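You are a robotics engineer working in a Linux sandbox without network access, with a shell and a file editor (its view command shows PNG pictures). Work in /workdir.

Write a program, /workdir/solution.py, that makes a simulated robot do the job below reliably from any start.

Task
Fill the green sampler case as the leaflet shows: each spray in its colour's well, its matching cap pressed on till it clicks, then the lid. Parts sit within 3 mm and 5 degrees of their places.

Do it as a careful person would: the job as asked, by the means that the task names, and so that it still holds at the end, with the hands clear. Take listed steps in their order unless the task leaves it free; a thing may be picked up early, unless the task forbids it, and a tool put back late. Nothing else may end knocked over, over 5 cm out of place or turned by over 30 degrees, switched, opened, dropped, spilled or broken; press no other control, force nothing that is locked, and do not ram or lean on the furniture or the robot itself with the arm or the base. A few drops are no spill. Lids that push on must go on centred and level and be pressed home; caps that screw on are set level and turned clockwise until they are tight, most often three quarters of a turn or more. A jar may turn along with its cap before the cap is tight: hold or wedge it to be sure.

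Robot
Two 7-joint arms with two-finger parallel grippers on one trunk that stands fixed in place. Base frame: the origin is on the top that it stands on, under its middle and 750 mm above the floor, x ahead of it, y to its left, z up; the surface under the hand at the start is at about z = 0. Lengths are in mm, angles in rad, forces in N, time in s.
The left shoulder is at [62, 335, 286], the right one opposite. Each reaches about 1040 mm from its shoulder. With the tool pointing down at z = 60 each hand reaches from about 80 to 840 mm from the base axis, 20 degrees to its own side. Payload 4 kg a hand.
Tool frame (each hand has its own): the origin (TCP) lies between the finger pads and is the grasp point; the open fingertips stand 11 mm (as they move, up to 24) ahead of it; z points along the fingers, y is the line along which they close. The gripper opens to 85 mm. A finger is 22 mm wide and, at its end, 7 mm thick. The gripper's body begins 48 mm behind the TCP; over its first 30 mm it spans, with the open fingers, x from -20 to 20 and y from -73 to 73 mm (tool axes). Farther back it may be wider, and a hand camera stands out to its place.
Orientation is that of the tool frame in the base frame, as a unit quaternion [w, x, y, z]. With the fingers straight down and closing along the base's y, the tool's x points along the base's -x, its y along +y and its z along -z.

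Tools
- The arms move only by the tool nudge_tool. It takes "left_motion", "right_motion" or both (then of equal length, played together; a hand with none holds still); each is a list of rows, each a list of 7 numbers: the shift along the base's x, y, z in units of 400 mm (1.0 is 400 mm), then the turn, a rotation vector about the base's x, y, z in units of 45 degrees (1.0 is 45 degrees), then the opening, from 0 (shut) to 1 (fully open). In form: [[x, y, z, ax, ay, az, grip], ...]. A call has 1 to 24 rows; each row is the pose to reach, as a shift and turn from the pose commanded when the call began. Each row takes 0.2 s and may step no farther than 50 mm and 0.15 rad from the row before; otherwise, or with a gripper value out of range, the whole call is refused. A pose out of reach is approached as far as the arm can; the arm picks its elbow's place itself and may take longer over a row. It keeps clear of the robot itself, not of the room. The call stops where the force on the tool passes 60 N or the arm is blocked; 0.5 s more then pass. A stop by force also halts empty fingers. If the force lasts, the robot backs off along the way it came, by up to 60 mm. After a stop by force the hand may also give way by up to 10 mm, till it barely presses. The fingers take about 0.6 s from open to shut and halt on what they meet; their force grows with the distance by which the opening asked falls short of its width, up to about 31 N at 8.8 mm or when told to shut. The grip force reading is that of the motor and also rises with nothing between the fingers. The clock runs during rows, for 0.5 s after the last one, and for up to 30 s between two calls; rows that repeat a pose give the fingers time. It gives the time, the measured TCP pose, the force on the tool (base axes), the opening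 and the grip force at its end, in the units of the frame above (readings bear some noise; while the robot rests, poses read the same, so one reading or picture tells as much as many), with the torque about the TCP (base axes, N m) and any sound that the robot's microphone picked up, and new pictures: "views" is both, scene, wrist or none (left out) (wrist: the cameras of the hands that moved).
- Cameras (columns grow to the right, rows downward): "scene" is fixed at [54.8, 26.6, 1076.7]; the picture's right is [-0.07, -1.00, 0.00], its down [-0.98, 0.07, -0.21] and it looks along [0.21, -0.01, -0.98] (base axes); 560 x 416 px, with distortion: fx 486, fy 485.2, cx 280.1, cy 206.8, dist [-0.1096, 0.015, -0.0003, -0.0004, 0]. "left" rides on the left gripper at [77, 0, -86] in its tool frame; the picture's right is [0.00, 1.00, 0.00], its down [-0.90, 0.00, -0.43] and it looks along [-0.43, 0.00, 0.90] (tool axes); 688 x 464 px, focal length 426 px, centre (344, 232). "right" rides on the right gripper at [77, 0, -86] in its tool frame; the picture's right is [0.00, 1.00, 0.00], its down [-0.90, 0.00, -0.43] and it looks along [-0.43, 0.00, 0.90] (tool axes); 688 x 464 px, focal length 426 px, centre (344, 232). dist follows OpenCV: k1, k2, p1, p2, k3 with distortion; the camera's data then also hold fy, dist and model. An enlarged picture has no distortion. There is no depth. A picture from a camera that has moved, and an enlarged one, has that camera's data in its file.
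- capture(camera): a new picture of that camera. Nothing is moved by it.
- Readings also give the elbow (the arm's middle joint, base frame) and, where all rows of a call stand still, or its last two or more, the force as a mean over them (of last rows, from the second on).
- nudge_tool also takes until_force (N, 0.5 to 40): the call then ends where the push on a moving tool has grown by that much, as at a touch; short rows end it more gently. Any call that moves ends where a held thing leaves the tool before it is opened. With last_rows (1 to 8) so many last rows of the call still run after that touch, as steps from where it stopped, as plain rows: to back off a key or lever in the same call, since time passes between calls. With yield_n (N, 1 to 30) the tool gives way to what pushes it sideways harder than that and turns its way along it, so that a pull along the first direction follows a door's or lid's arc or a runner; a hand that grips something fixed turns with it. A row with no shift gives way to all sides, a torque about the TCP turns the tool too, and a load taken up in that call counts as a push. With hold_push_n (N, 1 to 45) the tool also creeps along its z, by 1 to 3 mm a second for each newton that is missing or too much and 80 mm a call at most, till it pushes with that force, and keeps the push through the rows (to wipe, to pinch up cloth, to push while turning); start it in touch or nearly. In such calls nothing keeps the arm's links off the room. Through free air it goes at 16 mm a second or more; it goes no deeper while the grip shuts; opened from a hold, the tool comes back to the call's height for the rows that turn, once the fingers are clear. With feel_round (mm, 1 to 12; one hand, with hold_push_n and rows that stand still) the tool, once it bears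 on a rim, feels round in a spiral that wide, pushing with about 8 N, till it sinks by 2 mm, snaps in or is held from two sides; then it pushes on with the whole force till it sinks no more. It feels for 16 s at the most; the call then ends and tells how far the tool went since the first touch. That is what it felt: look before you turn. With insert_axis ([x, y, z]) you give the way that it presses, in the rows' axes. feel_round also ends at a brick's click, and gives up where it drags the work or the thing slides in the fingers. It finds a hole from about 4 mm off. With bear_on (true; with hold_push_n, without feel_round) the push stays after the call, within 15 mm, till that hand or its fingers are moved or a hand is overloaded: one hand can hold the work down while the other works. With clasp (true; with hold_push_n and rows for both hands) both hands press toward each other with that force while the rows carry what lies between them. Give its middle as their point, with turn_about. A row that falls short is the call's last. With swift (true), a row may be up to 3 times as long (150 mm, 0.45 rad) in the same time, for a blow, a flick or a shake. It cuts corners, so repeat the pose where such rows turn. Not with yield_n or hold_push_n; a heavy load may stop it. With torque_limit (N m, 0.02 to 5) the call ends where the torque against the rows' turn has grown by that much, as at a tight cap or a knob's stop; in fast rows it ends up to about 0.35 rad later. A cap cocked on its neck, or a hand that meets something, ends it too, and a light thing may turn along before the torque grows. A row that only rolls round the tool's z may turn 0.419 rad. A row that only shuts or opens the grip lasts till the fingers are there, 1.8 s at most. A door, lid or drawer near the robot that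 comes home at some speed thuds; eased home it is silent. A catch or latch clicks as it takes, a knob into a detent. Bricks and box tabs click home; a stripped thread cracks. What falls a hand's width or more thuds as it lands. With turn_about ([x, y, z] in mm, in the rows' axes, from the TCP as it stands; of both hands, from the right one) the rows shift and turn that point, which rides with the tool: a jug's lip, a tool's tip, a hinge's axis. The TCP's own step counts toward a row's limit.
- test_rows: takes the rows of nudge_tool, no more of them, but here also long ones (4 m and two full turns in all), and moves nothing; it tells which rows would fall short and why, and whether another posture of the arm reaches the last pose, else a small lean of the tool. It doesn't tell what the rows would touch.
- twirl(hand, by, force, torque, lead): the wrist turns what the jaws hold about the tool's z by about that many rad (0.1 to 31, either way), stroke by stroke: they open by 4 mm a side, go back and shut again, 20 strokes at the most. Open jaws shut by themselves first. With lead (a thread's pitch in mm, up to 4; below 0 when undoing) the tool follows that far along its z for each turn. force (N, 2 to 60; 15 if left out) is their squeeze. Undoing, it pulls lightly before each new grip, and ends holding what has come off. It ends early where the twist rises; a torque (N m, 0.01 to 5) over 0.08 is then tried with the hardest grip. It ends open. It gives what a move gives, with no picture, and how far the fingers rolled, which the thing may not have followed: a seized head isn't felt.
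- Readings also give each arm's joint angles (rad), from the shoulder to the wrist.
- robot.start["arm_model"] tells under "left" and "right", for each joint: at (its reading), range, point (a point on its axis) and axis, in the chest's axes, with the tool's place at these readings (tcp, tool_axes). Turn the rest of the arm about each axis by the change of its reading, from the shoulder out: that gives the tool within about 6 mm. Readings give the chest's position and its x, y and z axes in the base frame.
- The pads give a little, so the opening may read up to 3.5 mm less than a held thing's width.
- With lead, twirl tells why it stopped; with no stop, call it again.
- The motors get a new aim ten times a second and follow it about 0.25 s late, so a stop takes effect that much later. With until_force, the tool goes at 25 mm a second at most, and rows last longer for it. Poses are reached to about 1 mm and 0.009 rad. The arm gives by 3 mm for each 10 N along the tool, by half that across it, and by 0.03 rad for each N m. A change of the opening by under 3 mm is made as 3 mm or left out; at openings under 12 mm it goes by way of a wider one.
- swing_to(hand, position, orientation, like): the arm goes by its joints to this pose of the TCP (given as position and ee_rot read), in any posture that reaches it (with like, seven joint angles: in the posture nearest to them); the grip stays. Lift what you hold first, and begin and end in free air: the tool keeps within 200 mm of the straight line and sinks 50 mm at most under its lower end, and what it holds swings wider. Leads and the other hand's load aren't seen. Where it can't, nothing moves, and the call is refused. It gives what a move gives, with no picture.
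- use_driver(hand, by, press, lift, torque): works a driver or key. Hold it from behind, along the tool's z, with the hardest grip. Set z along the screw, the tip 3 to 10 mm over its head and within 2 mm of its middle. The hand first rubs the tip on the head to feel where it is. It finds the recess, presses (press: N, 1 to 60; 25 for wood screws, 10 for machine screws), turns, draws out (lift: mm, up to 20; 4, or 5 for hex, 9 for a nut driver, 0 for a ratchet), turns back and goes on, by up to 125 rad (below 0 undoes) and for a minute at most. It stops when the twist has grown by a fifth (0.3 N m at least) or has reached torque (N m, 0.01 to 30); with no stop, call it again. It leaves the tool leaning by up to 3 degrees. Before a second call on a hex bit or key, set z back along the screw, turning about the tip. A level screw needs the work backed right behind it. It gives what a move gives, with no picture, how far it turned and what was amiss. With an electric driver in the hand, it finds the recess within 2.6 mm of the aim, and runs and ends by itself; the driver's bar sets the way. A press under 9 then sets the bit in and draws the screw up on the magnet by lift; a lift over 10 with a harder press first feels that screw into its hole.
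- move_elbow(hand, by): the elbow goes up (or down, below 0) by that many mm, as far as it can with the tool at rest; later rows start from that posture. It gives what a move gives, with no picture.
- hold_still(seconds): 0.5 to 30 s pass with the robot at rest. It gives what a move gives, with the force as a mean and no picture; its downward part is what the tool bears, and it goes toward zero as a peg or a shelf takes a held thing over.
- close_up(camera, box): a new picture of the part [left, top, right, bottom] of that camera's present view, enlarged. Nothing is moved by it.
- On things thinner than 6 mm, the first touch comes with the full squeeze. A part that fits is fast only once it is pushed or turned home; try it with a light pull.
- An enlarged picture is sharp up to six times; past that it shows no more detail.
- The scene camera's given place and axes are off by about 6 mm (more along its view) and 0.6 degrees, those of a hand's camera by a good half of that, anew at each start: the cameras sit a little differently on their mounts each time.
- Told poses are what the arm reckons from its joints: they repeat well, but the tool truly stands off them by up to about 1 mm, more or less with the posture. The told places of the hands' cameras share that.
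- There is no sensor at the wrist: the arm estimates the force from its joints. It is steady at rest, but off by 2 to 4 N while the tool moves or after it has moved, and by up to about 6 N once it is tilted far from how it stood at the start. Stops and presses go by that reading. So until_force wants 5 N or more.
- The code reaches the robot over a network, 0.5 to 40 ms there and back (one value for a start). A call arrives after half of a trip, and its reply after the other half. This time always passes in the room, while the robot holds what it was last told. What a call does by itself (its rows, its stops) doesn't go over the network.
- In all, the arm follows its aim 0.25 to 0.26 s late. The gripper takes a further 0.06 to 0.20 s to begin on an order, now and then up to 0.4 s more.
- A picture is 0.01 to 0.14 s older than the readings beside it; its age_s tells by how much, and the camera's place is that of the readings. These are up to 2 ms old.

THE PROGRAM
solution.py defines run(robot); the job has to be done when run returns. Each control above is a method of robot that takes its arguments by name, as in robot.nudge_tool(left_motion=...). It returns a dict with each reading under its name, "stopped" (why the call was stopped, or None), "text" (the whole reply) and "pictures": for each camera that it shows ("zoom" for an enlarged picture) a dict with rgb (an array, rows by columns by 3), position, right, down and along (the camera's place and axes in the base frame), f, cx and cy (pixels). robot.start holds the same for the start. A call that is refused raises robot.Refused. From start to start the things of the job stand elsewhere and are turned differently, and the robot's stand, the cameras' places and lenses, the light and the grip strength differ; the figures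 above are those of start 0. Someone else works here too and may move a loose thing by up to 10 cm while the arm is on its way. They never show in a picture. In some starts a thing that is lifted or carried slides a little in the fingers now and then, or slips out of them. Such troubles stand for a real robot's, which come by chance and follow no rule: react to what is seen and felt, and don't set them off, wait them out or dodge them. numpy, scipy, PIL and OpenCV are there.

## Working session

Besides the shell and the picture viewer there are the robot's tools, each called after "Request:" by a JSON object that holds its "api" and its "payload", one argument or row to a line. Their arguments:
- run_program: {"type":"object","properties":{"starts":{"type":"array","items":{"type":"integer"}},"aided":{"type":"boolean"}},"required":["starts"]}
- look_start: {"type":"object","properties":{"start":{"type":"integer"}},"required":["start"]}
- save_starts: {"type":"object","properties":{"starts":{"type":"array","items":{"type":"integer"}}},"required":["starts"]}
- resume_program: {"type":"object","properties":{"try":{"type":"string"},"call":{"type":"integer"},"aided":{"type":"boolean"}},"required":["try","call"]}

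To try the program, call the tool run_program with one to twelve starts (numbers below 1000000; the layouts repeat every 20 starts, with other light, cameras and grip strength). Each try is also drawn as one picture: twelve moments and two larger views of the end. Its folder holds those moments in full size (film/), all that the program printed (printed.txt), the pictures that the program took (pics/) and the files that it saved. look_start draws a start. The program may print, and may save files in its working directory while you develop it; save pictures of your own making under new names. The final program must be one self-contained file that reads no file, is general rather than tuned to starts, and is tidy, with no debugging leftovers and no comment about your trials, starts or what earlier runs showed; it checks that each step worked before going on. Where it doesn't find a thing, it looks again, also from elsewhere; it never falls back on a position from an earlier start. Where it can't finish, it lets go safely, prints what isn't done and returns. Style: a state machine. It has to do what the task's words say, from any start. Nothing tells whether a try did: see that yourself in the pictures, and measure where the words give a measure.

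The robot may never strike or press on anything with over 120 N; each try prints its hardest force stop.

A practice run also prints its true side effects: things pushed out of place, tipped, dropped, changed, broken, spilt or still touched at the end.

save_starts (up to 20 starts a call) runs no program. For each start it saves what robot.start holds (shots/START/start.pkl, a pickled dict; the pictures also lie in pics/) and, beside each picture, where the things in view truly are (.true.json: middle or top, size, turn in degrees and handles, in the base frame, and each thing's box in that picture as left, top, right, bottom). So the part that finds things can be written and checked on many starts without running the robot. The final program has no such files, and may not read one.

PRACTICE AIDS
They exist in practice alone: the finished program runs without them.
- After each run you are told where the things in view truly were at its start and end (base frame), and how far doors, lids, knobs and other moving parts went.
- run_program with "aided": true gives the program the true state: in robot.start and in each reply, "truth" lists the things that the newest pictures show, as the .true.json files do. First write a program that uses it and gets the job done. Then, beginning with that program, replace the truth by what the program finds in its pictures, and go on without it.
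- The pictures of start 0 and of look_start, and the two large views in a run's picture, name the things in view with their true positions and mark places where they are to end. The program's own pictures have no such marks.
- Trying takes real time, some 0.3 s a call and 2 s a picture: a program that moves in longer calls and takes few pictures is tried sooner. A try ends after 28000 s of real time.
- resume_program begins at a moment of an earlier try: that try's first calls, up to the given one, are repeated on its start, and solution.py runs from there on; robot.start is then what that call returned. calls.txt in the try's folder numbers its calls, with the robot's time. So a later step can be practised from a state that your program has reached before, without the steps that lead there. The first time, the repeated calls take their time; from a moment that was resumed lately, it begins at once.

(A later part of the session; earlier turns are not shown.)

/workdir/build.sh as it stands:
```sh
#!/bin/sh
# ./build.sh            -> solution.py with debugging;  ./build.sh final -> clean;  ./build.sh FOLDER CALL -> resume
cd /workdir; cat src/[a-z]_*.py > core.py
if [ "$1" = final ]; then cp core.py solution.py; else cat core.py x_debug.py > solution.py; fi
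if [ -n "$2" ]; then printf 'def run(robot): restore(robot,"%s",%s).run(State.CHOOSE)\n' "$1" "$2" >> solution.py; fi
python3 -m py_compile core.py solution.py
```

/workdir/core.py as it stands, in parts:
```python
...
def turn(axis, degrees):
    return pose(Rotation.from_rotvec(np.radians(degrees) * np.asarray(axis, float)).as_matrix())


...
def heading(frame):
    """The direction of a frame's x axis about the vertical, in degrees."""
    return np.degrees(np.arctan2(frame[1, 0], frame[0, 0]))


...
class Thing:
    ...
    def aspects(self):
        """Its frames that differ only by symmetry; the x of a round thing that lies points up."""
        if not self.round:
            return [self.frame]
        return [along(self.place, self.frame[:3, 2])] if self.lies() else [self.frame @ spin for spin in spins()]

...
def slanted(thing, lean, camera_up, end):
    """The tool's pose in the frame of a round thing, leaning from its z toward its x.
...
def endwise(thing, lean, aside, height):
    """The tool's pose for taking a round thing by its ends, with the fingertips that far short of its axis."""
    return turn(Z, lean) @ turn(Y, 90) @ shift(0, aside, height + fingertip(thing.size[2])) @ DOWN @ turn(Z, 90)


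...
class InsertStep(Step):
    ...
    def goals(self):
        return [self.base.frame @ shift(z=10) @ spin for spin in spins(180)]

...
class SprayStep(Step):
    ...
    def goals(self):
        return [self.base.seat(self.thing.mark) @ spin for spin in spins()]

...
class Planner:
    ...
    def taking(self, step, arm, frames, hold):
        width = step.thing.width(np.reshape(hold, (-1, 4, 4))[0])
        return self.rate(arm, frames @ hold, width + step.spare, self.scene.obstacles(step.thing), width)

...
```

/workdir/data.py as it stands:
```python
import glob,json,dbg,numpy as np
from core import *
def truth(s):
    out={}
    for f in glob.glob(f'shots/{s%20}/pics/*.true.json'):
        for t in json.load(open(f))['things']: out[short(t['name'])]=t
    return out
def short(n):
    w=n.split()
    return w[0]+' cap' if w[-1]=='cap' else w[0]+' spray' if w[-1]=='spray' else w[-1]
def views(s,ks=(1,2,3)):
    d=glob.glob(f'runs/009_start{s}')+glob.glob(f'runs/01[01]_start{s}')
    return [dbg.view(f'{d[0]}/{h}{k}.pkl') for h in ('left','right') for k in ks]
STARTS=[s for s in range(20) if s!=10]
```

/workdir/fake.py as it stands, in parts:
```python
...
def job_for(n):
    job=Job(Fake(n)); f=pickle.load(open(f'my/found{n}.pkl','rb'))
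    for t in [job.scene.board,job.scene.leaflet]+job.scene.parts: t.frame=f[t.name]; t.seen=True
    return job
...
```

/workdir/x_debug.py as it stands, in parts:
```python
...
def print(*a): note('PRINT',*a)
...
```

```bash
cd /workdir && cat src/b_parts.py src/d_things.py
```

```text
# --------------------------------------------------------------------------- the hand and solids

NOMINAL_MOUNT = shift(77.0, 0.0, -85.6) @ turn(Y, -25.48) @ turn(Z, 90)
DOWN = turn(Y, 180)
OPEN = 85.0

COLOURS = ("yellow", "pink", "purple", "blue", "orange")


def fingertip(gap):
    """How far the fingertips stand ahead of the TCP."""
    return 11.4 + 54.0 * (np.sqrt(1 - ((gap / 2 - 5.1) / 57.15) ** 2) - 0.755)


def hand_hulls(gap):
    """Corner points of the convex pieces of both fingers, in the tool frame."""
    tip, y = fingertip(gap), gap / 2
    pad = [(x, y + t, z) for t in (0, 7) for x, z in
           ((11, tip - 38), (11, tip - 3), (10, tip - 1), (8, tip), (-8, tip), (-10, tip - 1), (-11, tip - 3), (-11, tip - 38))]
    back = [(x, y + t, tip + z) for x in (-7.5, 7.5) for t, z in ((7, -5), (11, -5), (14, -12), (15, -42), (0, -42))]
    links = [(x, b, c) for x in (-16, 16) for b, c in
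             ((y + 1, tip - 42), (y + 27, tip - 42), (66 + gap / 11, -70), (66 + gap / 11, -92), (6, -92))]
    return [np.array(piece, float) * (1, s, 1) for piece in (pad, back, links) for s in (1, -1)]


def hand_balls(gap):
    """The hand as balls (x, y, z, radius) in the tool frame; fine ones at the fingertips."""
    tip, y = fingertip(gap), gap / 2
    rim = [(x, tip - 1) for x in (-7, -3.5, 0, 3.5, 7)] + [(x, tip - z) for x in (-10, 10) for z in (1, 4, 7, 11, 15, 20, 25, 31, 37)]
    balls = [(x, y + t, z, 1.0) for x, z in rim for t in (1, 3.5, 6)]
    balls += [(x, y + 4, tip - z, 4.0) for x in (-4, 4) for z in (6, 14, 22, 30)]
    balls += [(x, y + 10, tip - z, 4.0) for x in (-4, 4) for z in (10, 16, 22, 28, 34)]
    for s in np.linspace(0, 1, 5):
        balls += [(x, (y + 18) * (1 - s) + (57 + gap / 11) * s, (tip - 49) * (1 - s) - 78 * s, 9.0) for x in (-7, 7)]
        balls += [(x, (y + 8) * (1 - s) + 14 * s, (tip - 46) * (1 - s) - 78 * s, 8.0) for x in (-12, 12)]
    balls += [(0, 14, -68, 20), (0, 28, -90, 22), (-42, 8, -101, 16), (-42, 8, -116, 16), (86, 6, -104, 19),
              (55, 0, -120, 10), (66, 28, -158, 21), (66, 0, -158, 21)]
    balls = np.array(balls, float)
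    wrist = [(0, 0, -z, 41) for z in (122, 150, 180, 210, 240)] + [(0, 0, -z, 52) for z in (275, 310)]
    return np.vstack([balls, balls * (1, -1, 1, 1), wrist])


class Solid:
    """A box or a cylinder about the middle of a frame, for keeping clear of."""

    def __init__(self, frame, size, round_=False):
        self.frame, self.half, self.round = frame, np.asarray(size, float) / 2, round_

    def distance(self, points):
        x, y, z = (np.abs(points @ axis - self.frame[:3, 3] @ axis) for axis in self.frame[:3, :3].T)
        over = [np.sqrt(x * x + y * y) - self.half[0]] if self.round else [x - self.half[0], y - self.half[1]]
        over.append(z - self.half[2])
        return np.sqrt(sum(np.maximum(a, 0) ** 2 for a in over)) + np.minimum(functools.reduce(np.maximum, over), 0)

    def blocks(self, points, eye):
        """Which of the points it hides from the eye."""
        start, end = apply(inv(self.frame), points), apply(inv(self.frame), eye)
        crossings = np.array([(s * self.half - start) / (end - start + 1e-9) for s in (-1, 1)])
        enters, leaves = crossings.min(0).max(-1), crossings.max(0).min(-1)
        return (enters < leaves) & (leaves > 0) & (enters < 1)

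    def corners(self):
        if self.round:
            ring = np.linspace(0, 2 * np.pi, 24, endpoint=False)
            local = np.array([(np.cos(a), np.sin(a), z) for a in ring for z in (-1, 1)])
        else:
            local = grid((-1, 1), (-1, 1), (-1, 1))
        return apply(self.frame, local * self.half)

    def balls(self):
        radius = min(self.half.min(), 8.0)
        spans = [np.linspace(radius - h, h - radius, 1 + int(np.ceil(2 * (h - radius) / 12))) for h in self.half]
        points = apply(self.frame, grid(*spans))
        return np.c_[points, np.full(len(points), radius)]


def clearance(balls, frames, solids):
    """For each frame, the least distance of the balls, given in that frame, from the solids."""
    frames = np.reshape(frames, (-1, 4, 4))
    least = np.full(len(frames), 60.0)
    for group in filter(len, (balls[balls[:, 3] <= 5], balls[balls[:, 3] > 5])):
        points = group[:, :3] @ frames[:, :3, :3].transpose(0, 2, 1) + frames[:, None, :3, 3]
        centres, spread = points.mean(1), (norm(group[:, :3] - group[:, :3].mean(0), axis=1) + group[:, 3]).max()
        for solid in solids:
            near = solid.distance(centres) - spread < least
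            if near.any():
                least[near] = np.minimum(least[near], (solid.distance(points[near]) - group[:, 3]).min(1))
    return least


TABLE = Solid(shift(0, 0, -100), (4000, 4000, 200))
FIXTURES = [Solid(shift(830, 0, 500), (200, 4000, 2000)),       # the wall behind the table
            Solid(shift(0, 0, 550), (90, 90, 1100), True),      # the trunk
            Solid(shift(0, 0, 115), (200, 70, 60)),
            Solid(shift(60, 330, 170), (98, 98, 340), True),    # the bases of the arms
            Solid(shift(60, -330, 170), (98, 98, 340), True)]



# --------------------------------------------------------------------------- the things of the job


def probes_at(points, mark, weight, normals=(0, 0, 0)):
    points = np.reshape(points, (-1, 3))
    return np.c_[points, np.broadcast_to(normals, points.shape), np.tile((mark, weight), (len(points), 1))]


def circle(count):
    turns = np.arange(count) * 2 * np.pi / count
    return np.c_[np.cos(turns), np.sin(turns), np.zeros(count)]


def cone(distance, slant, count=4):
    """Offsets of one length all round the vertical, at a slant from it."""
    return list(distance * (np.cos(np.radians(slant)) * Z + np.sin(np.radians(slant)) * circle(count)))


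def box_outline(size, eye):
    """The edges of a box that stand against the background."""
    half, edges = size / 2, []
    for i, j, k in ((0, 1, 2), (1, 2, 0), (2, 0, 1)):
        for a, b in grid((-1, 1), (-1, 1)):
            if (a * eye[j] > half[j]) != (b * eye[k] > half[k]):
                middle, run = half * (a * np.eye(3)[j] + b * np.eye(3)[k]), (half[i] - 1.5) * np.eye(3)[i]
                edges.append(segment(middle - run, middle + run, -unit(middle), GREEN, 3.0))
    return np.vstack(edges)


def flanks(radius, low, high, eye, mark):
    """The two lines along which a cylinder about z stands against the background."""
    bearing, spread = np.arctan2(eye[1], eye[0]), np.arccos(min(1.0, radius / max(norm(eye[:2]), 1e-6)))
    outs = [np.array([np.cos(a), np.sin(a), 0]) for a in (bearing - spread, bearing + spread)]
    edges = np.vstack([segment(radius * out + low * Z, radius * out + high * Z, -out, mark, 0.8) for out in outs])
    return edges if spread > 0.9 else edges[:0]


def arc(radius, z, eye, side, mark, *faces):
    """The part of a circle about z where each face (radial, axial, least cosine) turns to the eye."""
    outs = circle(int(7 * radius))
    points = radius * outs + z * Z
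    sight, keep = unit(eye - points), np.ones(len(outs), bool)
    for radial, axial, least in faces:
        keep &= (unit(radial * outs + axial * Z) * sight).sum(1) > least
    return np.c_[points, np.cross(Z, outs), side[0] * outs + side[1] * Z, np.full(len(outs), mark)][keep]


def rim(radius, z, eye, mark, face, other):
    """The part of the corner between two faces of a round thing that stands against the background."""
    side = -unit(np.add(face, other))
    return np.vstack([arc(radius, z, eye, side, mark, (*a, 0.0), (-b[0], -b[1], 0.0))
                      for a, b in ((face, other), (other, face))])


class Thing:
    """Something on the table: its looks, its bulk and where it was last seen.

    The frame is at its middle. Coarse probes find it; its edges then give the exact pose.
    """

    name, size, round = "", np.zeros(3), False
    mark, step, yaws = GREEN, 8.0, range(0, 180, 9)
    slack, reaches, restarts, enough = (6, 6, 1, 1, 1, 4), (8, 5, 3, 2, 1), (), 0.9
    held_reaches, held_share = (4, 2.5, 1.5, 1, 0.6, 0.4), 0.65
    oriented = True  # whether it is known which end is which

    def __init__(self):
        self.frame, self.seen = shift(330, 0, 0), False

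    @property
    def place(self):
        return self.frame[:3, 3]

    def solid(self, frame=None):
        return Solid(self.frame if frame is None else frame, self.size, self.round)

    def solids(self):
        return [self.solid()]

    def width(self, hold):
        """Its size between the fingers when the tool has this pose in its frame."""
        return self.size[np.argmax(np.abs(hold[:3, 1]))]

    def lies(self):
        return abs(self.frame[2, 2]) < 0.7

    def aspects(self):
        """Its frames that differ only by symmetry; the x of a round thing that lies points up."""
        if not self.round:
            return [self.frame]
        return [along(self.place, self.frame[:3, 2])] if self.lies() else [self.frame @ spin for spin in spins()]

    def attitudes(self):
        """The ways in which it can be set down on a floor at z = 0."""
        ways = [shift(z=self.size[2] / 2)] + [shift(z=self.size[0] / 2) @ turn(Y, -90)] * self.round
        return [spin @ way for way in ways for spin in spins(30)]

    def held_edges(self, eye, _gap):
        return self.edges(eye)

    def in_hand(self, grip, view, gap):
        """Its pose between the pads, where it may have slid or swivelled; None if it is not seen."""
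        slides = grid(np.arange(-12, 13, 3), (0,), np.arange(-12, 13, 3), (0,), (0, -0.12, 0.12, -0.25, 0.25), (0,))
        sizes = norm(slides * (1, 1, 1, 1, 25, 1), axis=1)
        centred, best = moved(grip, -grip[1, 3] * Y), (None, 0.0)
        for tried, i in enumerate(np.argsort(sizes)):
            frame, share, seen = fit(lambda eye: self.held_edges(eye, gap), nudged(centred, slides[i]), [view],
                                     (4, 0.3, 4, 0.4, 6, 0.6), self.held_reaches)
            if share > self.held_share and seen > 25 and share - sizes[i] / 100 > best[1]:
                best = frame, share - sizes[i] / 100
            if best[1] > max(0.95 - tried / 100, 0.75):
                break
        return best[0]

    def spots(self, views, z):
        """The places at a height that show this thing's mark in some view."""
        found = [view.at_height(np.argwhere((view.tints[..., self.mark] > 0.5) & (view.hidden == 0))[::2, ::-1], z)
                 for view in views]
        cells = np.unique(np.round(np.vstack(found)[:, :2] / self.step), axis=0) * self.step
        cells = cells[np.all((cells > (30, -430)) & (cells < (730, 620)), 1)]
        return np.c_[cells, np.zeros(len(cells))]

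    def resting(self, views, board, attitudes, height):
        """Frames in these attitudes, that high over the board or the table, where the views suggest."""
        places = []
        for floor in (0, Board.TOP):
            spots = self.spots(views, floor + height)
            places.append(spots[board.floor(spots, (-3, 3)[floor > 0]) == floor] + (floor + height) * Z)
        return arranged(np.vstack(places), attitudes)

    def guesses(self, views, board):
        """Families of frames to try, each with the merit that one of them has to reach."""
        return [(self.resting(views, board, [turn(Z, yaw) for yaw in self.yaws], self.size[2] / 2), self.enough)]

    def refine(self, frame, views, slack=None):
        """The pose near this one that suits the views best, the share of its edges that show, and its merit."""
        slack = slack or self.slack
        first = fit(self.edges, frame, views, slack, self.reaches)
        again = [fit(self.edges, first[0] @ shift(*by), views, slack, self.reaches[2:]) for by in self.restarts]
        frame, share, seen = max([first] + again, key=lambda result: result[1])
        return frame, share * (seen >= 25), (share + probe(self.probes, frame[None], views)[0]) * (seen >= 25)

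    def find(self, views, board):
        """The pose that suits the views best and how well it does; or None and 0."""
        nudges = grid(*[np.linspace(-self.step, self.step, 5)] * 2, (0,))
        best = None, 0.0
        for frames, enough in self.guesses(views, board):
            scores = [probe(self.probes, frames[i:i + 2000], views) for i in range(0, len(frames), 2000)]
            for guess in peaks(frames, np.concatenate([[]] + scores), self.size.min(), 2):
                near = arranged(nudges + guess[:3, 3], [turn(Z, a * self.yaws.step) @ pose(guess[:3, :3])
                                                        for a in np.linspace(-0.6, 0.6, 5)])
                frame, _, merit = self.refine(near[np.argmax(probe(self.probes, near, views))], views)
                if merit > max(best[1], enough):
                    best = frame, merit
        return best


class Board(Thing):
    """The grey board with its wooden rim; x runs from its left end to its right."""

    TOP = 9.0
    name, size, yaws = "board", np.array([680.0, 265.0, TOP]), range(-102, -77, 2)
    slack = (6, 6, 0.3, 0.05, 0.05, 1)
    probes = np.vstack([probes_at(rectangle(4.5 * Z, 336 - inset, 128.5 - inset, 1, ANY, 12, 40)[:, :3], WOOD, weight)
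                        for inset, weight in ((0, 1), (10, -0.5))])

    def guesses(self, views, board):
        places = grid(np.arange(220, 400, 6), np.arange(-70, 140, 7), (4.5,))
        return [(arranged(places, [turn(Z, yaw) for yaw in self.yaws]), 0.8)]

    def edges(self, _eye):
        return rectangle(4.5 * Z, 332, 124.5, 1, WOOD, spacing=6)

    def rings(self):
        """The middles of the wooden rings that the sprays stand in."""
        return apply(self.frame, grid(-108.2 - 48 * np.arange(5), (-57.4,), (10.5,)))

    def solids(self):
        return [self.solid()] + [Solid(shift(*ring), (28, 28, 12), True) for ring in self.rings()]

    def floor(self, points, margin=0.0):
        """The height of what lies under these points."""
        local = np.abs(apply(inv(self.frame), points)[..., :2])
        return self.TOP * np.all(local <= self.size[:2] / 2 + margin, -1)


class Leaflet(Thing):
    """The sheet that leans back on its stand; the frame is at the middle of its foot, x to the back."""

    SHEET = turn(Y, 27)
    name, size, yaws, step = "leaflet", np.array([12.0, 420.0, 297.0]), range(-12, 13, 3), 10.0
    slack = (8, 8, 0.3, 0.1, 0.5, 2)
    probes = np.vstack([probes_at(apply(turn(Y, 27), grid((0,), ys, zs)), GREEN, weight) for ys, zs, weight in (
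        ((-185, -130, -70), (58, 80), 1), ((-35, 20, 85), (55, 90), 1), ((120, 185), (65, 78), 1),
        ((-185, -130, -70), (38, 101), -1), ((-205, -53, 101, 206), (60, 80), -1), ((-150, -50, 50, 150), (8, -12), -1))])

    def guesses(self, views, board):
        places = grid(np.arange(400, 600, 6), np.arange(-180, 200, 8), (0,))
        return [(arranged(places, [turn(Z, yaw) for yaw in self.yaws]), 1.0)]

    def edges(self, _eye):
        up = self.SHEET[:3, 2]
        return np.vstack([segment(-208 * Y, 208 * Y, up, LIGHT, 6)] + [
            segment(210 * s * Y, 210 * s * Y + 200 * up, -s * Y, ANY, 6) for s in (1, -1)])

    def solid(self, frame=None):
        return Solid(self.frame @ self.SHEET @ shift(4, 0, 148.5), self.size + (0, 8, 4))

    def solids(self):
        return [self.solid()] + [Solid(self.frame @ shift(x, 0, z / 2), (2 * (195 - x), 428, z))
                                 for x, z in ((115, 75), (135, 150), (160, 240))]


class Case(Thing):
    name, size = "case", np.array([178.0, 50.0, 32.0])
    slack, restarts = (6, 6, 1, 0.1, 0.2, 4), ((4, 0), (-4, 0), (0, 3), (0, -3))
    probes = np.vstack([probes_at(grid((-82, -40, 0, 40, 82), (-18, 18), (-14, 16)), GREEN, 1),
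                        probes_at(grid((-80, -30, 30, 80), (-33, 33), (-16, 16)), GREEN, -1),
                        probes_at(grid((-97, 97), (-15, 15), (-16, 16)), GREEN, -1)])

    def edges(self, eye):
        return box_outline(self.size, eye)



class Lid(Thing):
    name, size, enough = "lid", np.array([178.0, 50.0, 70.0]), 1.15
    slack, restarts = (6, 6, 2, 4, 4, 4), ((7.5, 0), (-7.5, 0), (15, 0), (-15, 0), (0, 7), (0, -7))
    probes = np.vstack([probes_at(grid((-70, -35, 0, 35, 70), (-9, 9), (35,)), GREEN, 1),
                        probes_at(grid((-82, -50, 50, 82), (-18, 18), (-33,)), GREEN, 1),
                        probes_at(grid((-80, -30, 30, 80), (-33, 33), (-35, 35)), GREEN, -1),
                        probes_at(grid((-97, 97), (-15, 15), (-35, 35)), GREEN, -1)])

    def top_edges(self, _eye):
        """Both sides of the gold line."""
        return np.vstack([rectangle(35 * Z, 81.35 + 0.7 * s, 18 + 0.7 * s, -s, LIGHT, 2.5) for s in (1, -1)])

    def edges(self, eye):
        return np.vstack([box_outline(self.size, eye), self.top_edges(eye)])

    def held_edges(self, eye, gap):
        """It gets a little narrower in a grip."""
        return self.edges(eye) * np.r_[1, (gap + 0.3) / self.size[1], np.ones(8)]


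class Insert(Thing):
    """The foam block; x runs from the yellow well to the orange one."""

    PITCH, WELL_FLOOR = 32.0, -3.0
    name, size, mark, step, yaws = "insert", np.array([170.8, 42.8, 46.0]), 2, 4.0, range(0, 360, 6)
    slack, reaches, enough = (4, 4, 2, 5, 5, 3), (5, 4, 3, 2, 1, 1), 0.7
    probes = np.vstack([probes_at(grid((32 * (i - 2) - 6, 32 * (i - 2) + 6), (-15, 15), (23,)), i, 1) for i in range(5)])

    def guesses(self, views, board):
        spots = self.spots(views, 54) + 31 * Z
        return [(arranged(spots, [turn(Z, yaw) @ shift(y=15) for yaw in self.yaws]), self.enough)]

    def edges(self, _eye):
        return np.vstack([rectangle((self.PITCH * (i - 2), y, 23), 11.03, 3.72, -1, i, 1.2, 1.5)
                          for i in range(5) for y in (15.13, -15.13)])

    def held_edges(self, eye, gap):
        """The whole block gets narrower in a grip."""
        return self.edges(eye) * np.r_[1, (gap + 0.2) / self.size[1], np.ones(8)]

    def seat(self, mark):
        """The pose of a spray in its well."""
        return self.frame @ shift(self.PITCH * (mark - 2), 0, self.WELL_FLOOR + 35)


class Spray(Thing):
    """z runs from its foot to its head."""

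    BANDS = ((-20.0, -3.4), (8.0, 15.0))
    size, round, step, yaws = np.array([16.0, 16.0, 70.0]), True, 3.0, range(0, 360, 10)
    slack, reaches = (3, 3, 0.5, 0.5, 0.5, 4), (2, 1.5, 1, 0.6)

    def __init__(self, mark):
        super().__init__()
        self.mark, self.name = mark, f"{COLOURS[mark]} spray"
        outs = circle(10)
        self.probes = np.vstack(
            [probes_at(8 * outs + z * Z, mark, weight, outs) for z, weight in ((-15, 1), (-8, 1), (11.5, 1), (2.3, -1))]
            + [probes_at(5.8 * outs + 22 * Z, GOLD, 0.5, outs), probes_at(35 * Z, mark, -4),
               probes_at(12 * outs - 8 * Z, mark, -0.3)])

    def guesses(self, views, board):
        standing = arranged(self.spots(views, Board.TOP + 25) + (Board.TOP + 35) * Z, [np.eye(4)])
        lying = self.resting(views, board, [turn(Z, yaw) @ turn(Y, 90) @ shift(z=12) for yaw in self.yaws], 8)
        ringed = arranged(board.rings() + 29 * Z, [np.eye(4)])
        return [(ringed, 0.55), (standing, self.enough), (lying, 1.05)]

    def edges(self, eye):
        side = (1, 0, 0.25)
        edges = [flanks(5.85, 18, 25.5, eye, GOLD), flanks(5, 27, 33.5, eye, ANY), rim(5, 34.2, eye, ANY, (1, 0), (1, 1)),
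                 rim(4.2, 35, eye, ANY, (1, 1), (0, 1)), arc(5.85, 17, eye, (0, 1), GOLD, side)]
        for low, high in self.BANDS:
            edges += [flanks(8, low + 0.5, high - 0.5, eye, self.mark), arc(8, low, eye, (0, 1), self.mark, side),
                      arc(8, high, eye, (0, -1), self.mark, side)]
        return np.vstack(edges)

    def solids(self):
        return [Solid(self.frame @ shift(z=-9), (16, 16, 52), True), Solid(self.frame @ shift(z=26), (11.7, 11.7, 18), True)]

    def crown(self):
        """The pose of its cap when that is on."""
        return self.frame @ shift(z=28)


class Cap(Thing):
    """z runs from its open end to its closed one."""

    size, round, step, yaws = np.array([17.0, 17.0, 22.0]), True, 2.5, range(0, 180, 15)
    slack, reaches, enough = (3, 3, 0.3, 0.3, 0.3, 10), (3, 2, 1.5, 1, 0.6), 0.75
    held_reaches, held_share, oriented = (1.5, 1, 0.6, 0.4, 0.3), 0.78, False

    def __init__(self, mark):
        super().__init__()
        self.mark, self.name = mark, f"{COLOURS[mark]} cap"
        outs = circle(6)
        self.probes = np.vstack([probes_at(r * outs + z * s * Z, mark, weight) for s in (1, -1)
                                 for r, z, weight in ((6.5, 9, 1), (11.5, 7, -1), (5, 14, -1))])

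    def guesses(self, views, board):
        lying = self.resting(views, board, [turn(Z, yaw) @ turn(Y, 90) for yaw in self.yaws], 8.5)
        return [(lying, self.enough), (self.resting(views, board, [np.eye(4)], 11), self.enough)]

    def edges(self, eye):
        return np.vstack([flanks(8.5, -10.5, 9.5, eye, self.mark), rim(8.5, -11, eye, self.mark, (0, -1), (1, 0)),
                          rim(8.5, 10, eye, self.mark, (1, 0), (1, 1)), rim(7.5, 11, eye, self.mark, (1, 1), (0, 1))])

    def held_edges(self, eye, gap):
        """Unless it is held by its ends, the pads hide its flanks and shade its colour; its rim and chamfer still show."""
        if gap > self.size[0] + 1.5:
            return self.edges(eye)
        side = (1, 0, 0.25)
        return np.vstack([arc(radius, z, eye, (0, 1), ANY, side, *faces)
                          for radius, z, *faces in ((8.5, -11), (8.5, 10), (7.5, 11, (1, 1, 0.2)))])

    def bore_edges(self, eye):
        return arc(6.15, -11, eye, (1, 0), ANY, (0, -1, 0.1))

    def orient(self, view):
        """Turns its frame the right way round, by whether the end that the view shows has a bore."""
        facing = self.frame if self.frame[:3, 2] @ (view.eye - self.place) < 0 else self.frame @ turn(X, 180)
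        facing, away = (fit(self.edges, frame, [view], self.slack, (1, 0.6, 0.4))[0] for frame in (facing, facing @ turn(X, 180)))
        _, bore, _ = fit(self.bore_edges, facing, [view], (0.2, 0.2, 0.2, 0.1, 0.1, 0.1), (0.6, 0.4))
        self.frame, self.oriented = facing if bore > 0.5 else away, not 0.35 < bore < 0.65
```

```bash
cd /workdir && cat src/c_fit.py src/d_see.py x_debug.py fake.py t_plan.py t_why.py
```

```text
# --------------------------------------------------------------------------- pictures and edge fitting

# What marks an edge or a probe: one of the five colours (0 to 4), or one of these.
GREEN, GOLD, WOOD, LIGHT, ANY = range(5, 10)
HUES = ((54, 12, 0.5), (340, 22, 0.24), (272, 24, 0.28), (224, 18, 0.38), (18, 11, 0.55))  # middle, reach, saturation


def ramp(value, low, high):
    return np.clip((value - low) / (high - low), 0, 1)


def tints(rgb):
    """For each pixel, how much it has of each mark from the first colour to LIGHT."""
    hue, saturation, value = np.moveaxis(cv2.cvtColor(np.float32(rgb / 255), cv2.COLOR_RGB2HSV), -1, 0)

    def within(middle, reach, least):
        off = np.abs((hue - middle + 180) % 360 - 180)
        return ramp(off, reach + 2, reach - 2) * ramp(saturation, least - 0.07, least + 0.07) * ramp(value, 0.04, 0.1)

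    red, green, blue = np.moveaxis(rgb, -1, 0)
    greenness = (green - np.maximum(red, 0.9 * blue)) / (green + red + 20)
    return np.stack([within(*colour) for colour in HUES] + [
        ramp(greenness + 0.08 * ramp(value, 0.3, 0.0), 0.01, 0.05) * ramp(value, 0.6, 0.45), within(37, 8, 0.55),
        ramp((red - blue) / (red + 20), 0.1, 0.45), value], -1)


def told_camera(picture):
    u, _, vt = np.linalg.svd(np.c_[picture["right"], picture["down"], picture["along"]])
    return pose(u @ vt, picture["position"])


class View:
    """A picture with its calibrated camera and the pixels that the hand hides."""

    def __init__(self, picture, told_mount, mount):
        self.tool = told_camera(picture) @ inv(told_mount)
        self.remount(mount)
        self.rgb = np.asarray(picture["rgb"], np.float32)
        self.size = np.array(self.rgb.shape[1::-1])
        self.f = picture["f"]
        self.centre = np.array([picture["cx"], picture["cy"]]) - 0.5
        self.hidden, self.blockers = np.zeros(self.rgb.shape[:2], np.uint8), []
        self.tints = tints(cv2.GaussianBlur(self.rgb, (0, 0), 0.8))

    def remount(self, mount):
        self.mount, self.camera = mount, self.tool @ mount

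    @property
    def eye(self):
        return self.camera[:3, 3]

    def from_tool(self):
        """The same picture, seen in the frame of the tool."""
        view = copy.copy(self)
        view.camera = self.mount
        view.blockers = [Solid(inv(self.tool) @ solid.frame, 2 * solid.half, solid.round) for solid in self.blockers]
        return view

    def local(self, points):
        return (np.asarray(points, float) - self.eye) @ self.camera[:3, :3]

    def project(self, points):
        local = self.local(points)
        return self.f * local[..., :2] / np.maximum(local[..., 2:], 5.0) + self.centre

    def ray(self, pixels):
        flat = (np.asarray(pixels, float) - self.centre) / self.f
        return unit(np.concatenate([flat, np.ones_like(flat[..., :1])], -1) @ self.camera[:3, :3].T)

    def at_height(self, pixels, z):
        ray = self.ray(pixels)
        return self.eye + ray * (z - self.eye[2]) / np.minimum(ray[..., 2:], -0.02)

    def pixel_size(self, point):
        return max(self.local(point)[2], 5.0) / self.f

    def shows(self, pixels, border=2):
        inside = np.all((pixels >= border) & (pixels <= self.size - 1 - border), -1)
        index = np.clip(np.round(pixels), 0, self.size - 1).astype(int)
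        return inside & (self.hidden[index[..., 1], index[..., 0]] == 0)

    def reaches(self, points):
        """Which of the points no solid hides."""
        return ~np.any([np.zeros(points.shape[:-1], bool)] + [solid.blocks(points, self.eye) for solid in self.blockers], 0)

    def read(self, image, pixels):
        index = np.clip(np.round(pixels), 0, self.size - 1).astype(int)
        return image[index[..., 1], index[..., 0]]

    def outline(self, points):
        """The pixels that the hull of these points covers."""
        mask = np.zeros_like(self.hidden)
        pixels = np.clip(self.project(points), -2e4, 2e4).astype(np.float32)
        cv2.fillConvexPoly(mask, np.round(cv2.convexHull(pixels)).astype(np.int32), 1)
        return mask

    def steep(self, degrees=42):
        """The same picture without the parts that look across the table, where things hide each other."""
        view = copy.copy(self)
        pixels = np.stack(np.meshgrid(*map(np.arange, self.size)), -1)
        view.hidden = self.hidden | (self.ray(pixels)[..., 2] > -np.cos(np.radians(degrees)))
        return view

    def without(self, solids):
        """The same picture with all that these solids cover hidden as well."""
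        view = copy.copy(self)
        for solid in solids:
            view.hidden = view.hidden | self.outline(solid.corners())
        return view

    def among(self, solids):
        """The same picture with solids that hide what lies behind them."""
        view = copy.copy(self)
        view.blockers = self.blockers + list(solids)
        return view


def segment(start, end, side, mark, spacing=2.0):
    """Samples of a straight edge: point, tangent, a way to the edge's marked side, mark."""
    start, end = np.asarray(start, float), np.asarray(end, float)
    count = max(2, int(norm(end - start) / spacing))
    points = start + (np.arange(count)[:, None] + 0.5) / count * (end - start)
    return np.c_[points, np.tile(np.r_[unit(end - start), side, mark], (count, 1))]


def rectangle(middle, half_x, half_y, outward, mark, trim=1.5, spacing=2.0):
    middle = np.asarray(middle, float)
    sides = [(X, half_x, Y, half_y), (Y, half_y, X, half_x)]
    return np.vstack([segment(middle + s * a * u - (b - trim) * v, middle + s * a * u + (b - trim) * v,
                              outward * s * u, mark, spacing) for u, a, v, b in sides for s in (1, -1)])


def profiles(view, pixels, normals, offsets):
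    """The colours across each edge, averaged a little along it."""
    tangents = normals[:, ::-1] * (1, -1)
    line = pixels[:, None] + offsets[None, :, None] * normals[:, None]
    return np.mean([cv2.remap(view.rgb, (line + s * tangents[:, None]).astype(np.float32), None,
                              cv2.INTER_LINEAR, borderMode=cv2.BORDER_REPLICATE) for s in (-1.5, 0, 1.5)], 0)


def find_edges(view, pixels, normals, marks, reach):
    """For each sample, how far along its normal the edge lies, and how strong it is."""
    step, pad = 0.5, 6
    count = int(np.ceil(reach / step)) + 1
    offsets = step * np.arange(-count - pad, count + pad + 1)
    rgb = cv2.GaussianBlur(profiles(view, pixels, normals, offsets), (7, 1), 1.2)

    def rise(values, over):
        return values[:, pad + over:len(offsets) - pad + over] - values[:, pad - over:-pad - over]

    grey = rgb.mean(2)
    tinted = np.take_along_axis(tints(rgb), np.minimum(marks, LIGHT)[:, None, None], 2)[..., 0]
    score = norm(rise(rgb, 2), axis=2) / 1.7
    score = np.where(marks[:, None] < LIGHT, score * ramp(rise(tinted, pad), 0.1, 0.5), score)
    score = np.where(marks[:, None] == LIGHT, rise(grey, 2), score) / (grey.mean(1, keepdims=True) + 25)
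    offsets = offsets[pad:-pad]
    left, middle, right = score[:, :-2], score[:, 1:-1], score[:, 2:]
    peaks = middle * ((middle >= left) & (middle > right))
    best = np.argmax(peaks * np.exp(-0.7 * (offsets[1:-1] / reach) ** 2), 1)
    rows = np.arange(len(best))
    a, b, c = left[rows, best], middle[rows, best], right[rows, best]
    fine = np.clip(0.5 * (a - c) / np.minimum(a - 2 * b + c, -1e-6), -0.5, 0.5)
    return offsets[1:-1][best] + step * fine, peaks[rows, best]


def match(shape, frame, view, reach):
    """Offsets (mm) from the shape's edges to those in the picture, and how a nudge of it changes them."""
    edges = shape(apply(inv(frame), view.eye))
    points = apply(frame, edges[:, :3])
    pixels = view.project(points)
    tangents = view.project(apply(frame, edges[:, :3] + 0.1 * edges[:, 3:6])) - pixels
    normals = unit(tangents[:, ::-1] * (1, -1))
    side = view.project(apply(frame, edges[:, :3] + 0.1 * edges[:, 6:9])) - pixels
    normals *= np.where((normals * side).sum(1) < 0, -1, 1)[:, None]
    local = view.local(points)
    scale = np.maximum(local[:, 2], 5.0) / view.f
    seen = view.shows(pixels + 2 * normals) & view.shows(pixels - 2 * normals) & (local[:, 2] > 20)
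    seen &= (norm(tangents, axis=1) * scale > 0.02) & view.reaches(points)
    if not seen.any():
        return np.zeros((0, 9))
    edges, pixels, normals, local, scale = (a[seen] for a in (edges, pixels, normals, local, scale))
    offset, strength = find_edges(view, pixels, normals, edges[:, 9].astype(int), max(reach / np.median(scale), 2.0))
    push = np.c_[normals, -(normals * local[:, :2]).sum(1) / local[:, 2]] @ view.camera[:3, :3].T
    weight = np.clip((strength - 0.02) / 0.06, 0, 1)
    return np.c_[push, np.cross(edges[:, :3] @ frame[:3, :3].T, push), offset * scale, weight, scale]


def settle(jacobian, data, reach, spread, away):
    """The robust least-squares step for matched edges, and the share of them that it explains."""
    offset, weight, scale = data[:, 6:9].T
    stiffness = np.diag(1 / np.asarray(spread) ** 2)
    noise = np.maximum(reach / 6, 0.4 * scale)
    step = np.zeros(len(spread))
    for widen in (4, 2, 1.5, 1, 1):
        rest = (offset - jacobian @ step) / (widen * noise)
        weighted = jacobian.T * weight / (1 + rest ** 2) ** 2 / noise ** 2 * min(1.0, 60 / len(data))
        step = np.linalg.solve(weighted @ jacobian + stiffness, weighted @ offset - stiffness @ away)
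    close = np.abs(offset - jacobian @ step) < np.maximum(0.3, 1.2 * scale)
    return step, float(np.mean(close & (weight > 0.3)))


def fit(shape, frame, views, slack, reaches):
    """Moves a shape onto its edges in the views.

    slack says how far it may be off (mm along and degrees about the views' axes), reaches how
    far the edges are sought in each round. Returns the pose, the share of the visible
    edge that was found, and the number of samples that were visible.
    """
    start, share, count = frame, 0.0, 0
    for reach in reaches:
        data = np.vstack([match(shape, frame, view, reach) for view in views])
        if len(data) < 8:
            return frame, 0.0, len(data)
        step, share = settle(data[:, :6], data, reach, np.r_[slack[:3], np.radians(slack[3:])], difference(start, frame))
        frame, count = nudged(frame, step), len(data)
    return frame, share, count


def probe(probes, frames, views):
    """For each frame, how well probes (point, normal, mark, weight) agree with the views.

    It is the share of the positive probes that show their mark, less that of the negative ones.
    """
    marks, weights = probes[:, 6].astype(int), probes[:, 7]
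    turned = frames[:, :3, :3].transpose(0, 2, 1)
    points, normals = probes[:, :3] @ turned + frames[:, None, :3, 3], probes[:, 3:6] @ turned
    found, seen = np.zeros((2,) + points.shape[:2])
    for view in views:
        pixels = view.project(points)
        facing = (normals * unit(view.eye - points)).sum(-1) >= 0.3 * norm(probes[:, 3:6], axis=1)
        shown = view.shows(pixels) & facing & view.reaches(points)
        index = np.clip(np.round(pixels), 0, view.size - 1).astype(int)
        found += shown * view.tints[index[..., 1], index[..., 0], marks]
        seen += shown
    plus, minus = np.maximum(weights, 0), np.maximum(-weights, 0)
    doubt = 0.1 * plus.sum()
    return found @ plus / (seen @ plus + doubt) - (found @ minus + doubt / 2) / (seen @ minus + doubt)


def peaks(frames, scores, apart, count):
    """The best frames that lie apart from each other."""
    chosen = []
    while len(chosen) < count and len(scores) and scores.max() > 0:
        best = frames[np.argmax(scores)]
        chosen.append(best)
        scores = np.where(norm(frames[:, :3, 3] - best[:3, 3], axis=1) < apart, 0, scores)
    return chosen


def arranged(places, attitudes):
    """All frames with one of the places and one of the attitudes."""
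    frames = np.tile(np.array(attitudes), (len(places), 1, 1, 1))
    frames[..., :3, 3] += np.reshape(places, (-1, 1, 3))
    return frames.reshape(-1, 4, 4)

# --------------------------------------------------------------------------- the cameras on their fingers


def finger_edges(_eye):
    """The edges of the two open pads, in the tool frame."""
    return np.vstack([edge for s in (1, -1) for edge in (
        segment((-10.4, s * 42.6, -12), (-10.4, s * 42.6, 6), -X, LIGHT, 1),
        segment((-7, s * 42.6, 11.7), (7, s * 42.6, 11.7), Z, LIGHT, 1),
        segment((10.45, s * 43.2, 9.8), (10.45, s * 49, 9.8), Z, ANY, 0.7),
        segment((11.45, s * 44.15, -25), (11.45, s * 44.15, 6), s * Y, LIGHT, 1),
        segment((11.45, s * 49.24, -25), (11.45, s * 49.24, -2), -s * Y, LIGHT, 1),
        segment((11.45, s * 44.8, -25.65), (11.45, s * 49, -25.65), Z, ANY, 0.5))])


def camera_mount(views):
    """Where a camera truly sits on its hand, from pictures with open fingers; None if unsure."""
    views = [view.from_tool() for view in views]
    for view in views:
        view.hidden = np.zeros_like(view.hidden)
    grey = cv2.GaussianBlur(np.mean([np.log(view.rgb.mean(2) + 20) for view in views], 0), (0, 0), 2.0)
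    edges = finger_edges(None)
    edges = edges[edges[:, 9] == LIGHT][::3]
    view, best = views[0], np.zeros(3)
    for spread, step in ((np.array([9, 9, 24]), 1.5), (np.array([2, 2, 3]), 0.5)):
        shifts = best + grid(*(np.arange(-s, s + 0.1, step) for s in spread))
        tried = edges[:, :3] + (shifts @ view.mount[:3, :3].T)[:, None]
        bright, dark = (view.read(grey, view.project(tried + s * edges[:, 6:9])) for s in (1.2, -1.2))
        best = shifts[np.argmax(np.clip(bright - dark, -0.3, 0.3).mean(1))]
    seen, share, _ = fit(finger_edges, shift(*(view.mount[:3, :3] @ best)), views, (9, 9, 9, 0.5, 0.5, 0.5),
                         (1.5, 1, 0.6, 0.6))
    return inv(seen) @ view.mount if share > 0.7 else None



def sharpen_mount(views, board):
    """A better camera place, from the fingers and the board's rim together."""
    first, frame = views[0].mount, board.frame
    bare = [view.from_tool() for view in views]
    spread = np.r_[3, 3, 3, np.radians((0.5, 0.5, 0.5)), 5, 5, 0.5, np.radians((0.03, 0.03, 1))]
    for reach in (4, 3, 2, 1.5, 1, 1):
        data, jacobian = [], []
        for view, close in zip(views, bare):
            close.camera, close.hidden = view.mount, np.zeros_like(view.hidden)
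            fingers, wood = match(finger_edges, np.eye(4), close, 0.6), match(board.edges, frame, view, reach)
            data += [fingers, wood]
            jacobian += [np.c_[-fingers[:, :6], np.zeros((len(fingers), 6))],
                         np.c_[-wood[:, :6] @ adjoint(moved(view.tool, -frame[:3, 3])), wood[:, :6]]]
        away = np.r_[untwist(views[0].mount @ inv(first)), difference(board.frame, frame)]
        step, _ = settle(np.vstack(jacobian), np.vstack(data), reach, spread, away)
        mount, frame = twist(step[:6]) @ views[0].mount, nudged(frame, step[6:])
        for view in views:
            view.remount(mount)
    return views[0].mount

import pickle,time as _time
np.set_printoptions(precision=1,suppress=True,linewidth=170)
K=np.array((1,1,1,57.3,57.3,57.3)); KEPT=[]; JOB=[]; T0=_time.time()
def note(*a):
    t=JOB[0].link.readings['time'] if JOB else 0
    open('log.txt','a').write(f'{t:.0f} '+' '.join(f'{x:.2f}' if isinstance(x,float) else str(x) for x in a)+'\n')
def print(*a): note('PRINT',*a)
def keep(tag,view,shape,frame):
    im=view.rgb[...,::-1].astype(np.uint8).copy()
    raw=cv2.imencode('.jpg',im,[1,96])[1]
    e=shape(apply(inv(frame),view.eye))
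    im[view.hidden>0]=(im[view.hidden>0]*0.7+np.array([40,0,40])).astype(np.uint8)
    P=apply(frame,e[:,:3])
    for (u,v),ok in zip(view.project(P),view.reaches(P)):
        if abs(u)<1e4 and abs(v)<1e4: cv2.circle(im,(int(round(u*16)),int(round(v*16))),10,(0,0,255) if ok else (255,128,0),-1,cv2.LINE_AA,4)
    n=f'k{len(KEPT):03d}_{tag}'; KEPT.append(n)
    cv2.imwrite(n+'.jpg',im)
    d={k:x for k,x in vars(view).items() if k not in('tints','rgb','blockers','hidden')}
    pickle.dump(dict(d,png=cv2.imencode('.png',view.hidden)[1],jpg=raw,frame=frame,blocks=[(s.frame,2*s.half,s.round) for s in view.blockers]),open(n+'.pkl','wb'))
    return n[:4]
TRUTH={}; NCALL=[0]
def true_of(thing):
    w=thing.name.split()
    for n,p in TRUTH.items():
        if all(x in n for x in w) and (('cap' in n)==('cap' in w)): return p
def terr(thing,frame):
    p=true_of(thing); return '' if p is None else f'err {frame[:3,3]-p}'
def wrap(cls,name):
    old=getattr(cls,name)
    def deco(f): setattr(cls,name,lambda *a,**k: f(old,*a,**k))
    return deco
@wrap(Link,'call')
def _(old,self,control,**k):
    try: r=old(self,control,**k)
    except Trouble as e: note('REFUSED',str(e)[:70],np.round(self.readings[k.get('hand','left')+'_joint angles'],2).tolist(),np.round(k.get('like',0),2).tolist()); raise
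    NCALL[0]+=1
    if r.get('truth'):
        TRUTH.clear()
        for t in r['truth']:
            if 'centre' in t: TRUTH[t['name']]=np.array(t['centre'],float)
    if r.get('heard'): note('heard',r['heard'])
    if r.get('stopped') and 'as much as was asked' not in r['stopped']: note('STOP',r['stopped'][:110])
    return r
MERIT=[]
@wrap(Thing,'refine')
def _(old,self,*a,**k):
    r=old(self,*a,**k); MERIT.append(r); return r
@wrap(Scene,'see')
def _(old,self,thing,views,*a,**k):
    MERIT.clear(); f0=thing.frame; ok=old(self,thing,views,*a,**k); f,sh,m=max(MERIT,key=lambda r:r[2])
    note('  see' if ok else '  UNSEEN',thing.name,sh,m,difference(f0,f)*K,terr(thing,f),*[keep('see',v,thing.edges,f) for v in views]); return ok
@wrap(Scene,'seek')
def _(old,self,thing,views):
    MERIT.clear(); ok=old(self,thing,views); m=max([r[2] for r in MERIT]+[0.])
    if len(views)<6: note('  seek',thing.name,ok,m,thing.place,terr(thing,thing.frame),keep('seek',views[-1],thing.edges,thing.frame))
    elif not ok: note('  NOT FOUND',thing.name,m)
    return ok
@wrap(Thing,'in_hand')
def _(old,self,grip,view,gap):
    g=old(self,grip,view,gap); sh=lambda e:self.held_edges(e,gap); G=grip if g is None else g
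    _,s,n=fit(sh,G,[view],(.01,)*6,(0.4,))
    note('  grip' if g is not None else '  NOGRIP',s,n,difference(grip,G)*K,gap,terr(self,JOB[0].arm.pose@G),keep('grip',view,sh,G)); return g
@wrap(Cap,'orient')
def _(old,self,view):
    old(self,view); facing=self.frame if self.frame[:3,2]@(view.eye-self.place)<0 else self.frame@turn(X,180)
    note('  bore',fit(self.bore_edges,facing,[view],(.2,.2,.2,.1,.1,.1),(.6,.4))[1],self.frame[:3,2])
@wrap(Planner,'plan')
def _(old,self,step,w):
    t=_time.time(); p=old(self,step,w)
    note('  plan',p.arm.name,f'lean {angle(-p.hold[:3,2],Z):.0f}',p.cost,'' if p.rest is None else f'rest {p.rest[:3,3]} {p.rest[:3,2]}',f'cpu {_time.time()-t:.0f}'); return p
def _seat(old,self,arm,goal):
    ok=old(self,arm,goal); off=inv(goal)@arm.load
    note('  seat',ok,untwist(off)*K,arm.reading('force')); return ok
for c in (InsertStep,SprayStep,CapStep,LidStep): wrap(c,'seat')(_seat)
@wrap(Arm,'feel')
def _(old,self,target,force,*a):
    hit=old(self,target,force,*a)
    if hit and self.held: note('  felt',force,'h',self.load[2,3]-JOB[0].step.goals()[0][2,3])
    return hit
@wrap(Arm,'travel')
def _(old,self,target,solids):
    try: return old(self,target,solids)
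    except Trouble as e:
        if 'no free way' in str(e): pickle.dump(dict(name=self.name,aim=self.aim,readings={k:v for k,v in self.link.readings.items() if k!='pictures'},target=target,solids=[(s.frame,2*s.half,s.round) for s in solids],held=self.held and self.held.name,grip=self.grip),open(f'travel{int(self.link.readings["time"])}.pkl','wb'))
        raise
def snapshot(job):
    things=[job.scene.board,job.scene.leaflet]+job.scene.parts
    return dict(things={t.name:(t.frame,t.seen,t.oriented) for t in things},packed=[t.name for t in job.scene.packed],done=[(s.done,s.clicked) for s in job.steps],
      arms=[dict(mount=a.mount,told_mount=a.told_mount,opening=a.opening,grip=a.grip,held=a.held and a.held.name) for a in job.arms],arm=job.arms.index(job.arm),step=job.steps.index(job.step),rest=job.rest,misses=job.misses,
      readings={k:v for k,v in job.link.readings.items() if k not in('pictures','truth')})
SNAPS={}
Job.PATIENCE=8
def _state(name):
    def f(old,self):
        if not JOB: JOB.append(self); pickle.dump(self.link.robot.start,open('start.pkl','wb'))
        if name!='choose': note(name.upper(),self.step.thing.name,f'#{NCALL[0]}')
        else: SNAPS[NCALL[0]]=snapshot(self); pickle.dump(SNAPS,open('snaps.pkl','wb'))
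        if name in('finish','give_up'): note('real time',_time.time()-T0)
        return old(self)
    return f
for s in State:
    if s is not State.END: wrap(Job,s.name.lower())(_state(s.name.lower()))
def restore(robot,folder,call):
    d=pickle.load(open(f'/workdir/runs/{folder}/snaps.pkl','rb'))[call]; now=dict(robot.start)
    robot.start={**pickle.load(open(f'/workdir/runs/{folder}/start.pkl','rb')),**d['readings'],**{k:v for k,v in now.items() if k!='pictures'}}
    job=Job(robot); T={t.name:t for t in [job.scene.board,job.scene.leaflet]+job.scene.parts}; NCALL[0]=call
    for n,f in d['things'].items(): T[n].frame,T[n].seen,T[n].oriented=f
    job.scene.packed=[T[n] for n in d['packed']]
    for s,x in zip(job.steps,d['done']): s.done,s.clicked=x
    for a,x in zip(job.arms,d['arms']): vars(a).update(x); a.held=T.get(x['held'])
    job.arm=job.arms[d['arm']]; job.step=job.steps[d['step']]; job.rest=d['rest']; job.misses=d['misses']
    return job
from data import *
import core,pickle
class Fake:
    class Refused(Exception): pass
    def __init__(s,n): s.start=pickle.load(open(f'shots/{n}/start.pkl','rb'))
def job_for(n):
    job=Job(Fake(n)); f=pickle.load(open(f'my/found{n}.pkl','rb'))
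    for t in [job.scene.board,job.scene.leaflet]+job.scene.parts: t.frame=f[t.name]; t.seen=True
    return job
def job_at(folder,call=None):
    S=pickle.load(open(f'runs/{folder}/snaps.pkl','rb')); d=S[call or list(S)[-1]]
    r=Fake(0); r.start={**pickle.load(open(f'runs/{folder}/start.pkl','rb')),**d['readings']}
    job=Job(r); T={t.name:t for t in [job.scene.board,job.scene.leaflet]+job.scene.parts}
    for n,f in d['things'].items(): T[n].frame,T[n].seen,T[n].oriented=f
    job.scene.packed=[T[n] for n in d['packed']]
    for s,x in zip(job.steps,d['done']): s.done,s.clicked=x
    for a,x in zip(job.arms,d['arms']): vars(a).update(x); a.held=T.get(x['held'])
    job.arm=job.arms[d['arm']]; job.step=job.steps[d['step']]; job.rest=d['rest']; job.misses=d['misses']
    return job
from fake import *
import sys,time
for n in [int(a) for a in sys.argv[1:]] or STARTS:
    job=job_for(n); sc=job.scene; line=f'{n}:'; t0=time.time()
    for step in job.steps:
        job.step=step; th=step.thing; out=[]
        for flip in ((0,180) if isinstance(th,Cap) else (0,)):
            th.frame=th.frame@turn(X,flip)
            try: p=job.planner.plan(step,job.arm); out.append(f'{p.arm.name[0]}{angle(-p.hold[:3,2],Z):.0f}'+'e'*int(abs(p.hold[2,1])>.7)+('R' if p.rest is not None else '')+(f'@{(heading(job.planner.goal(step,p.arm,p.hold)[0])-heading(sc.insert.frame))%360:.0f}' if p.rest is None and isinstance(th,Cap) else ''))
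            except Trouble: out.append('----')
        line+=' '+'/'.join(out); th.frame=step.goals()[0]
    print(line,round(time.time()-t0),flush=True)
from fake import *
import sys,time,cProfile,pstats
np.set_printoptions(precision=1,suppress=True,linewidth=200)
def why(n,k,flip=0):
    job=job_for(n); sc=job.scene; P=job.planner
    for s in job.steps[:k]: s.thing.frame=s.goals()[0]
    step=job.steps[k]; th=step.thing; th.frame=th.frame@turn(X,flip)
    print(n,th.name,th.place,th.frame[:3,2],'case',sc.case.place,round(heading(sc.insert.frame)),'lid',sc.lid.place,round(heading(sc.lid.frame)),'leaf',sc.leaflet.place)
    placing=[(a,h,c+P.goal(step,a,h)[1]) for a in job.arms for h,c in step.holds()]
    print(' placing',np.array([p[2] for p in placing]))
    print(' handling',np.array([P.taking(step,a,th.aspects(),h).min() for a in job.arms for h,c in step.handling_holds()]))
    rests=np.vstack(sc.rests(th,step.base.place)); print(' rests',len(rests),len(np.unique(rests[:,:2,3],axis=0)))
    print(' onward',[int(np.isfinite(P.taking(step,a,rests[:480],h)).sum()) for a,h,c in placing if np.isfinite(c)])
for a in ((5,8),(11,8),(14,8,180)): why(*a)
```

```bash
cd /workdir && ./build.sh && cat > t_5.py <<'E'
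from fake import *
np.set_printoptions(precision=1,suppress=True,linewidth=200)
job=job_for(5); sc=job.scene; P=job.planner
k=8
for s in job.steps[:k]: s.thing.frame=s.goals()[0]
step=job.steps[k]; th=step.thing
print(th.name,th.place,th.frame[:3,2]); print('board',sc.board.frame[:3,3],heading(sc.board.frame))
for t in sc.parts: print(t.name,t.place)
asp=np.array(th.aspects())
for name,mk in (('across',[((lean,cu,end),slanted(th,lean,cu,end)) for lean in range(0,91,10) for cu in (True,False) for end in (-14.5,-9.5,-4.5,-0.5)]),
   ('ends',[((lean,aside,h),endwise(th,lean,aside,h)) for lean in range(-60,61,10) for aside in (0,5,-5) for h in (-5,-1,2)])):
  for key,h in mk:
    for fl in (0,180):
      for a in job.arms:
        c=P.taking(step,a,asp,turn(X,fl)@h).min()
        if np.isfinite(c): print(name,key,fl,a.name,round(c,2))
E
python3 t_5.py
```

```text
purple cap [ 132.1 -354.9    8.5] [-0.8  0.6  0. ]
board [280.8  -0.9   4.4] -89.82588496457367
lid [ 417.3 -269.    40.7]
case [212.2  38.2  25.9]
insert [212.2  38.2  35.9]
yellow spray [275.2  26.5  67.8]
pink spray [243.7  32.4  67.8]
purple spray [212.3  38.3  67.9]
blue spray [180.8  44.1  67.9]
orange spray [149.4  50.   67.9]
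yellow cap [275.2  26.5  95.8]
pink cap [243.8  32.4  95.8]
purple cap [ 132.1 -354.9    8.5]
blue cap [ 311.6 -185.    17.4]
orange cap [ 272.8 -222.1   17.4]
```

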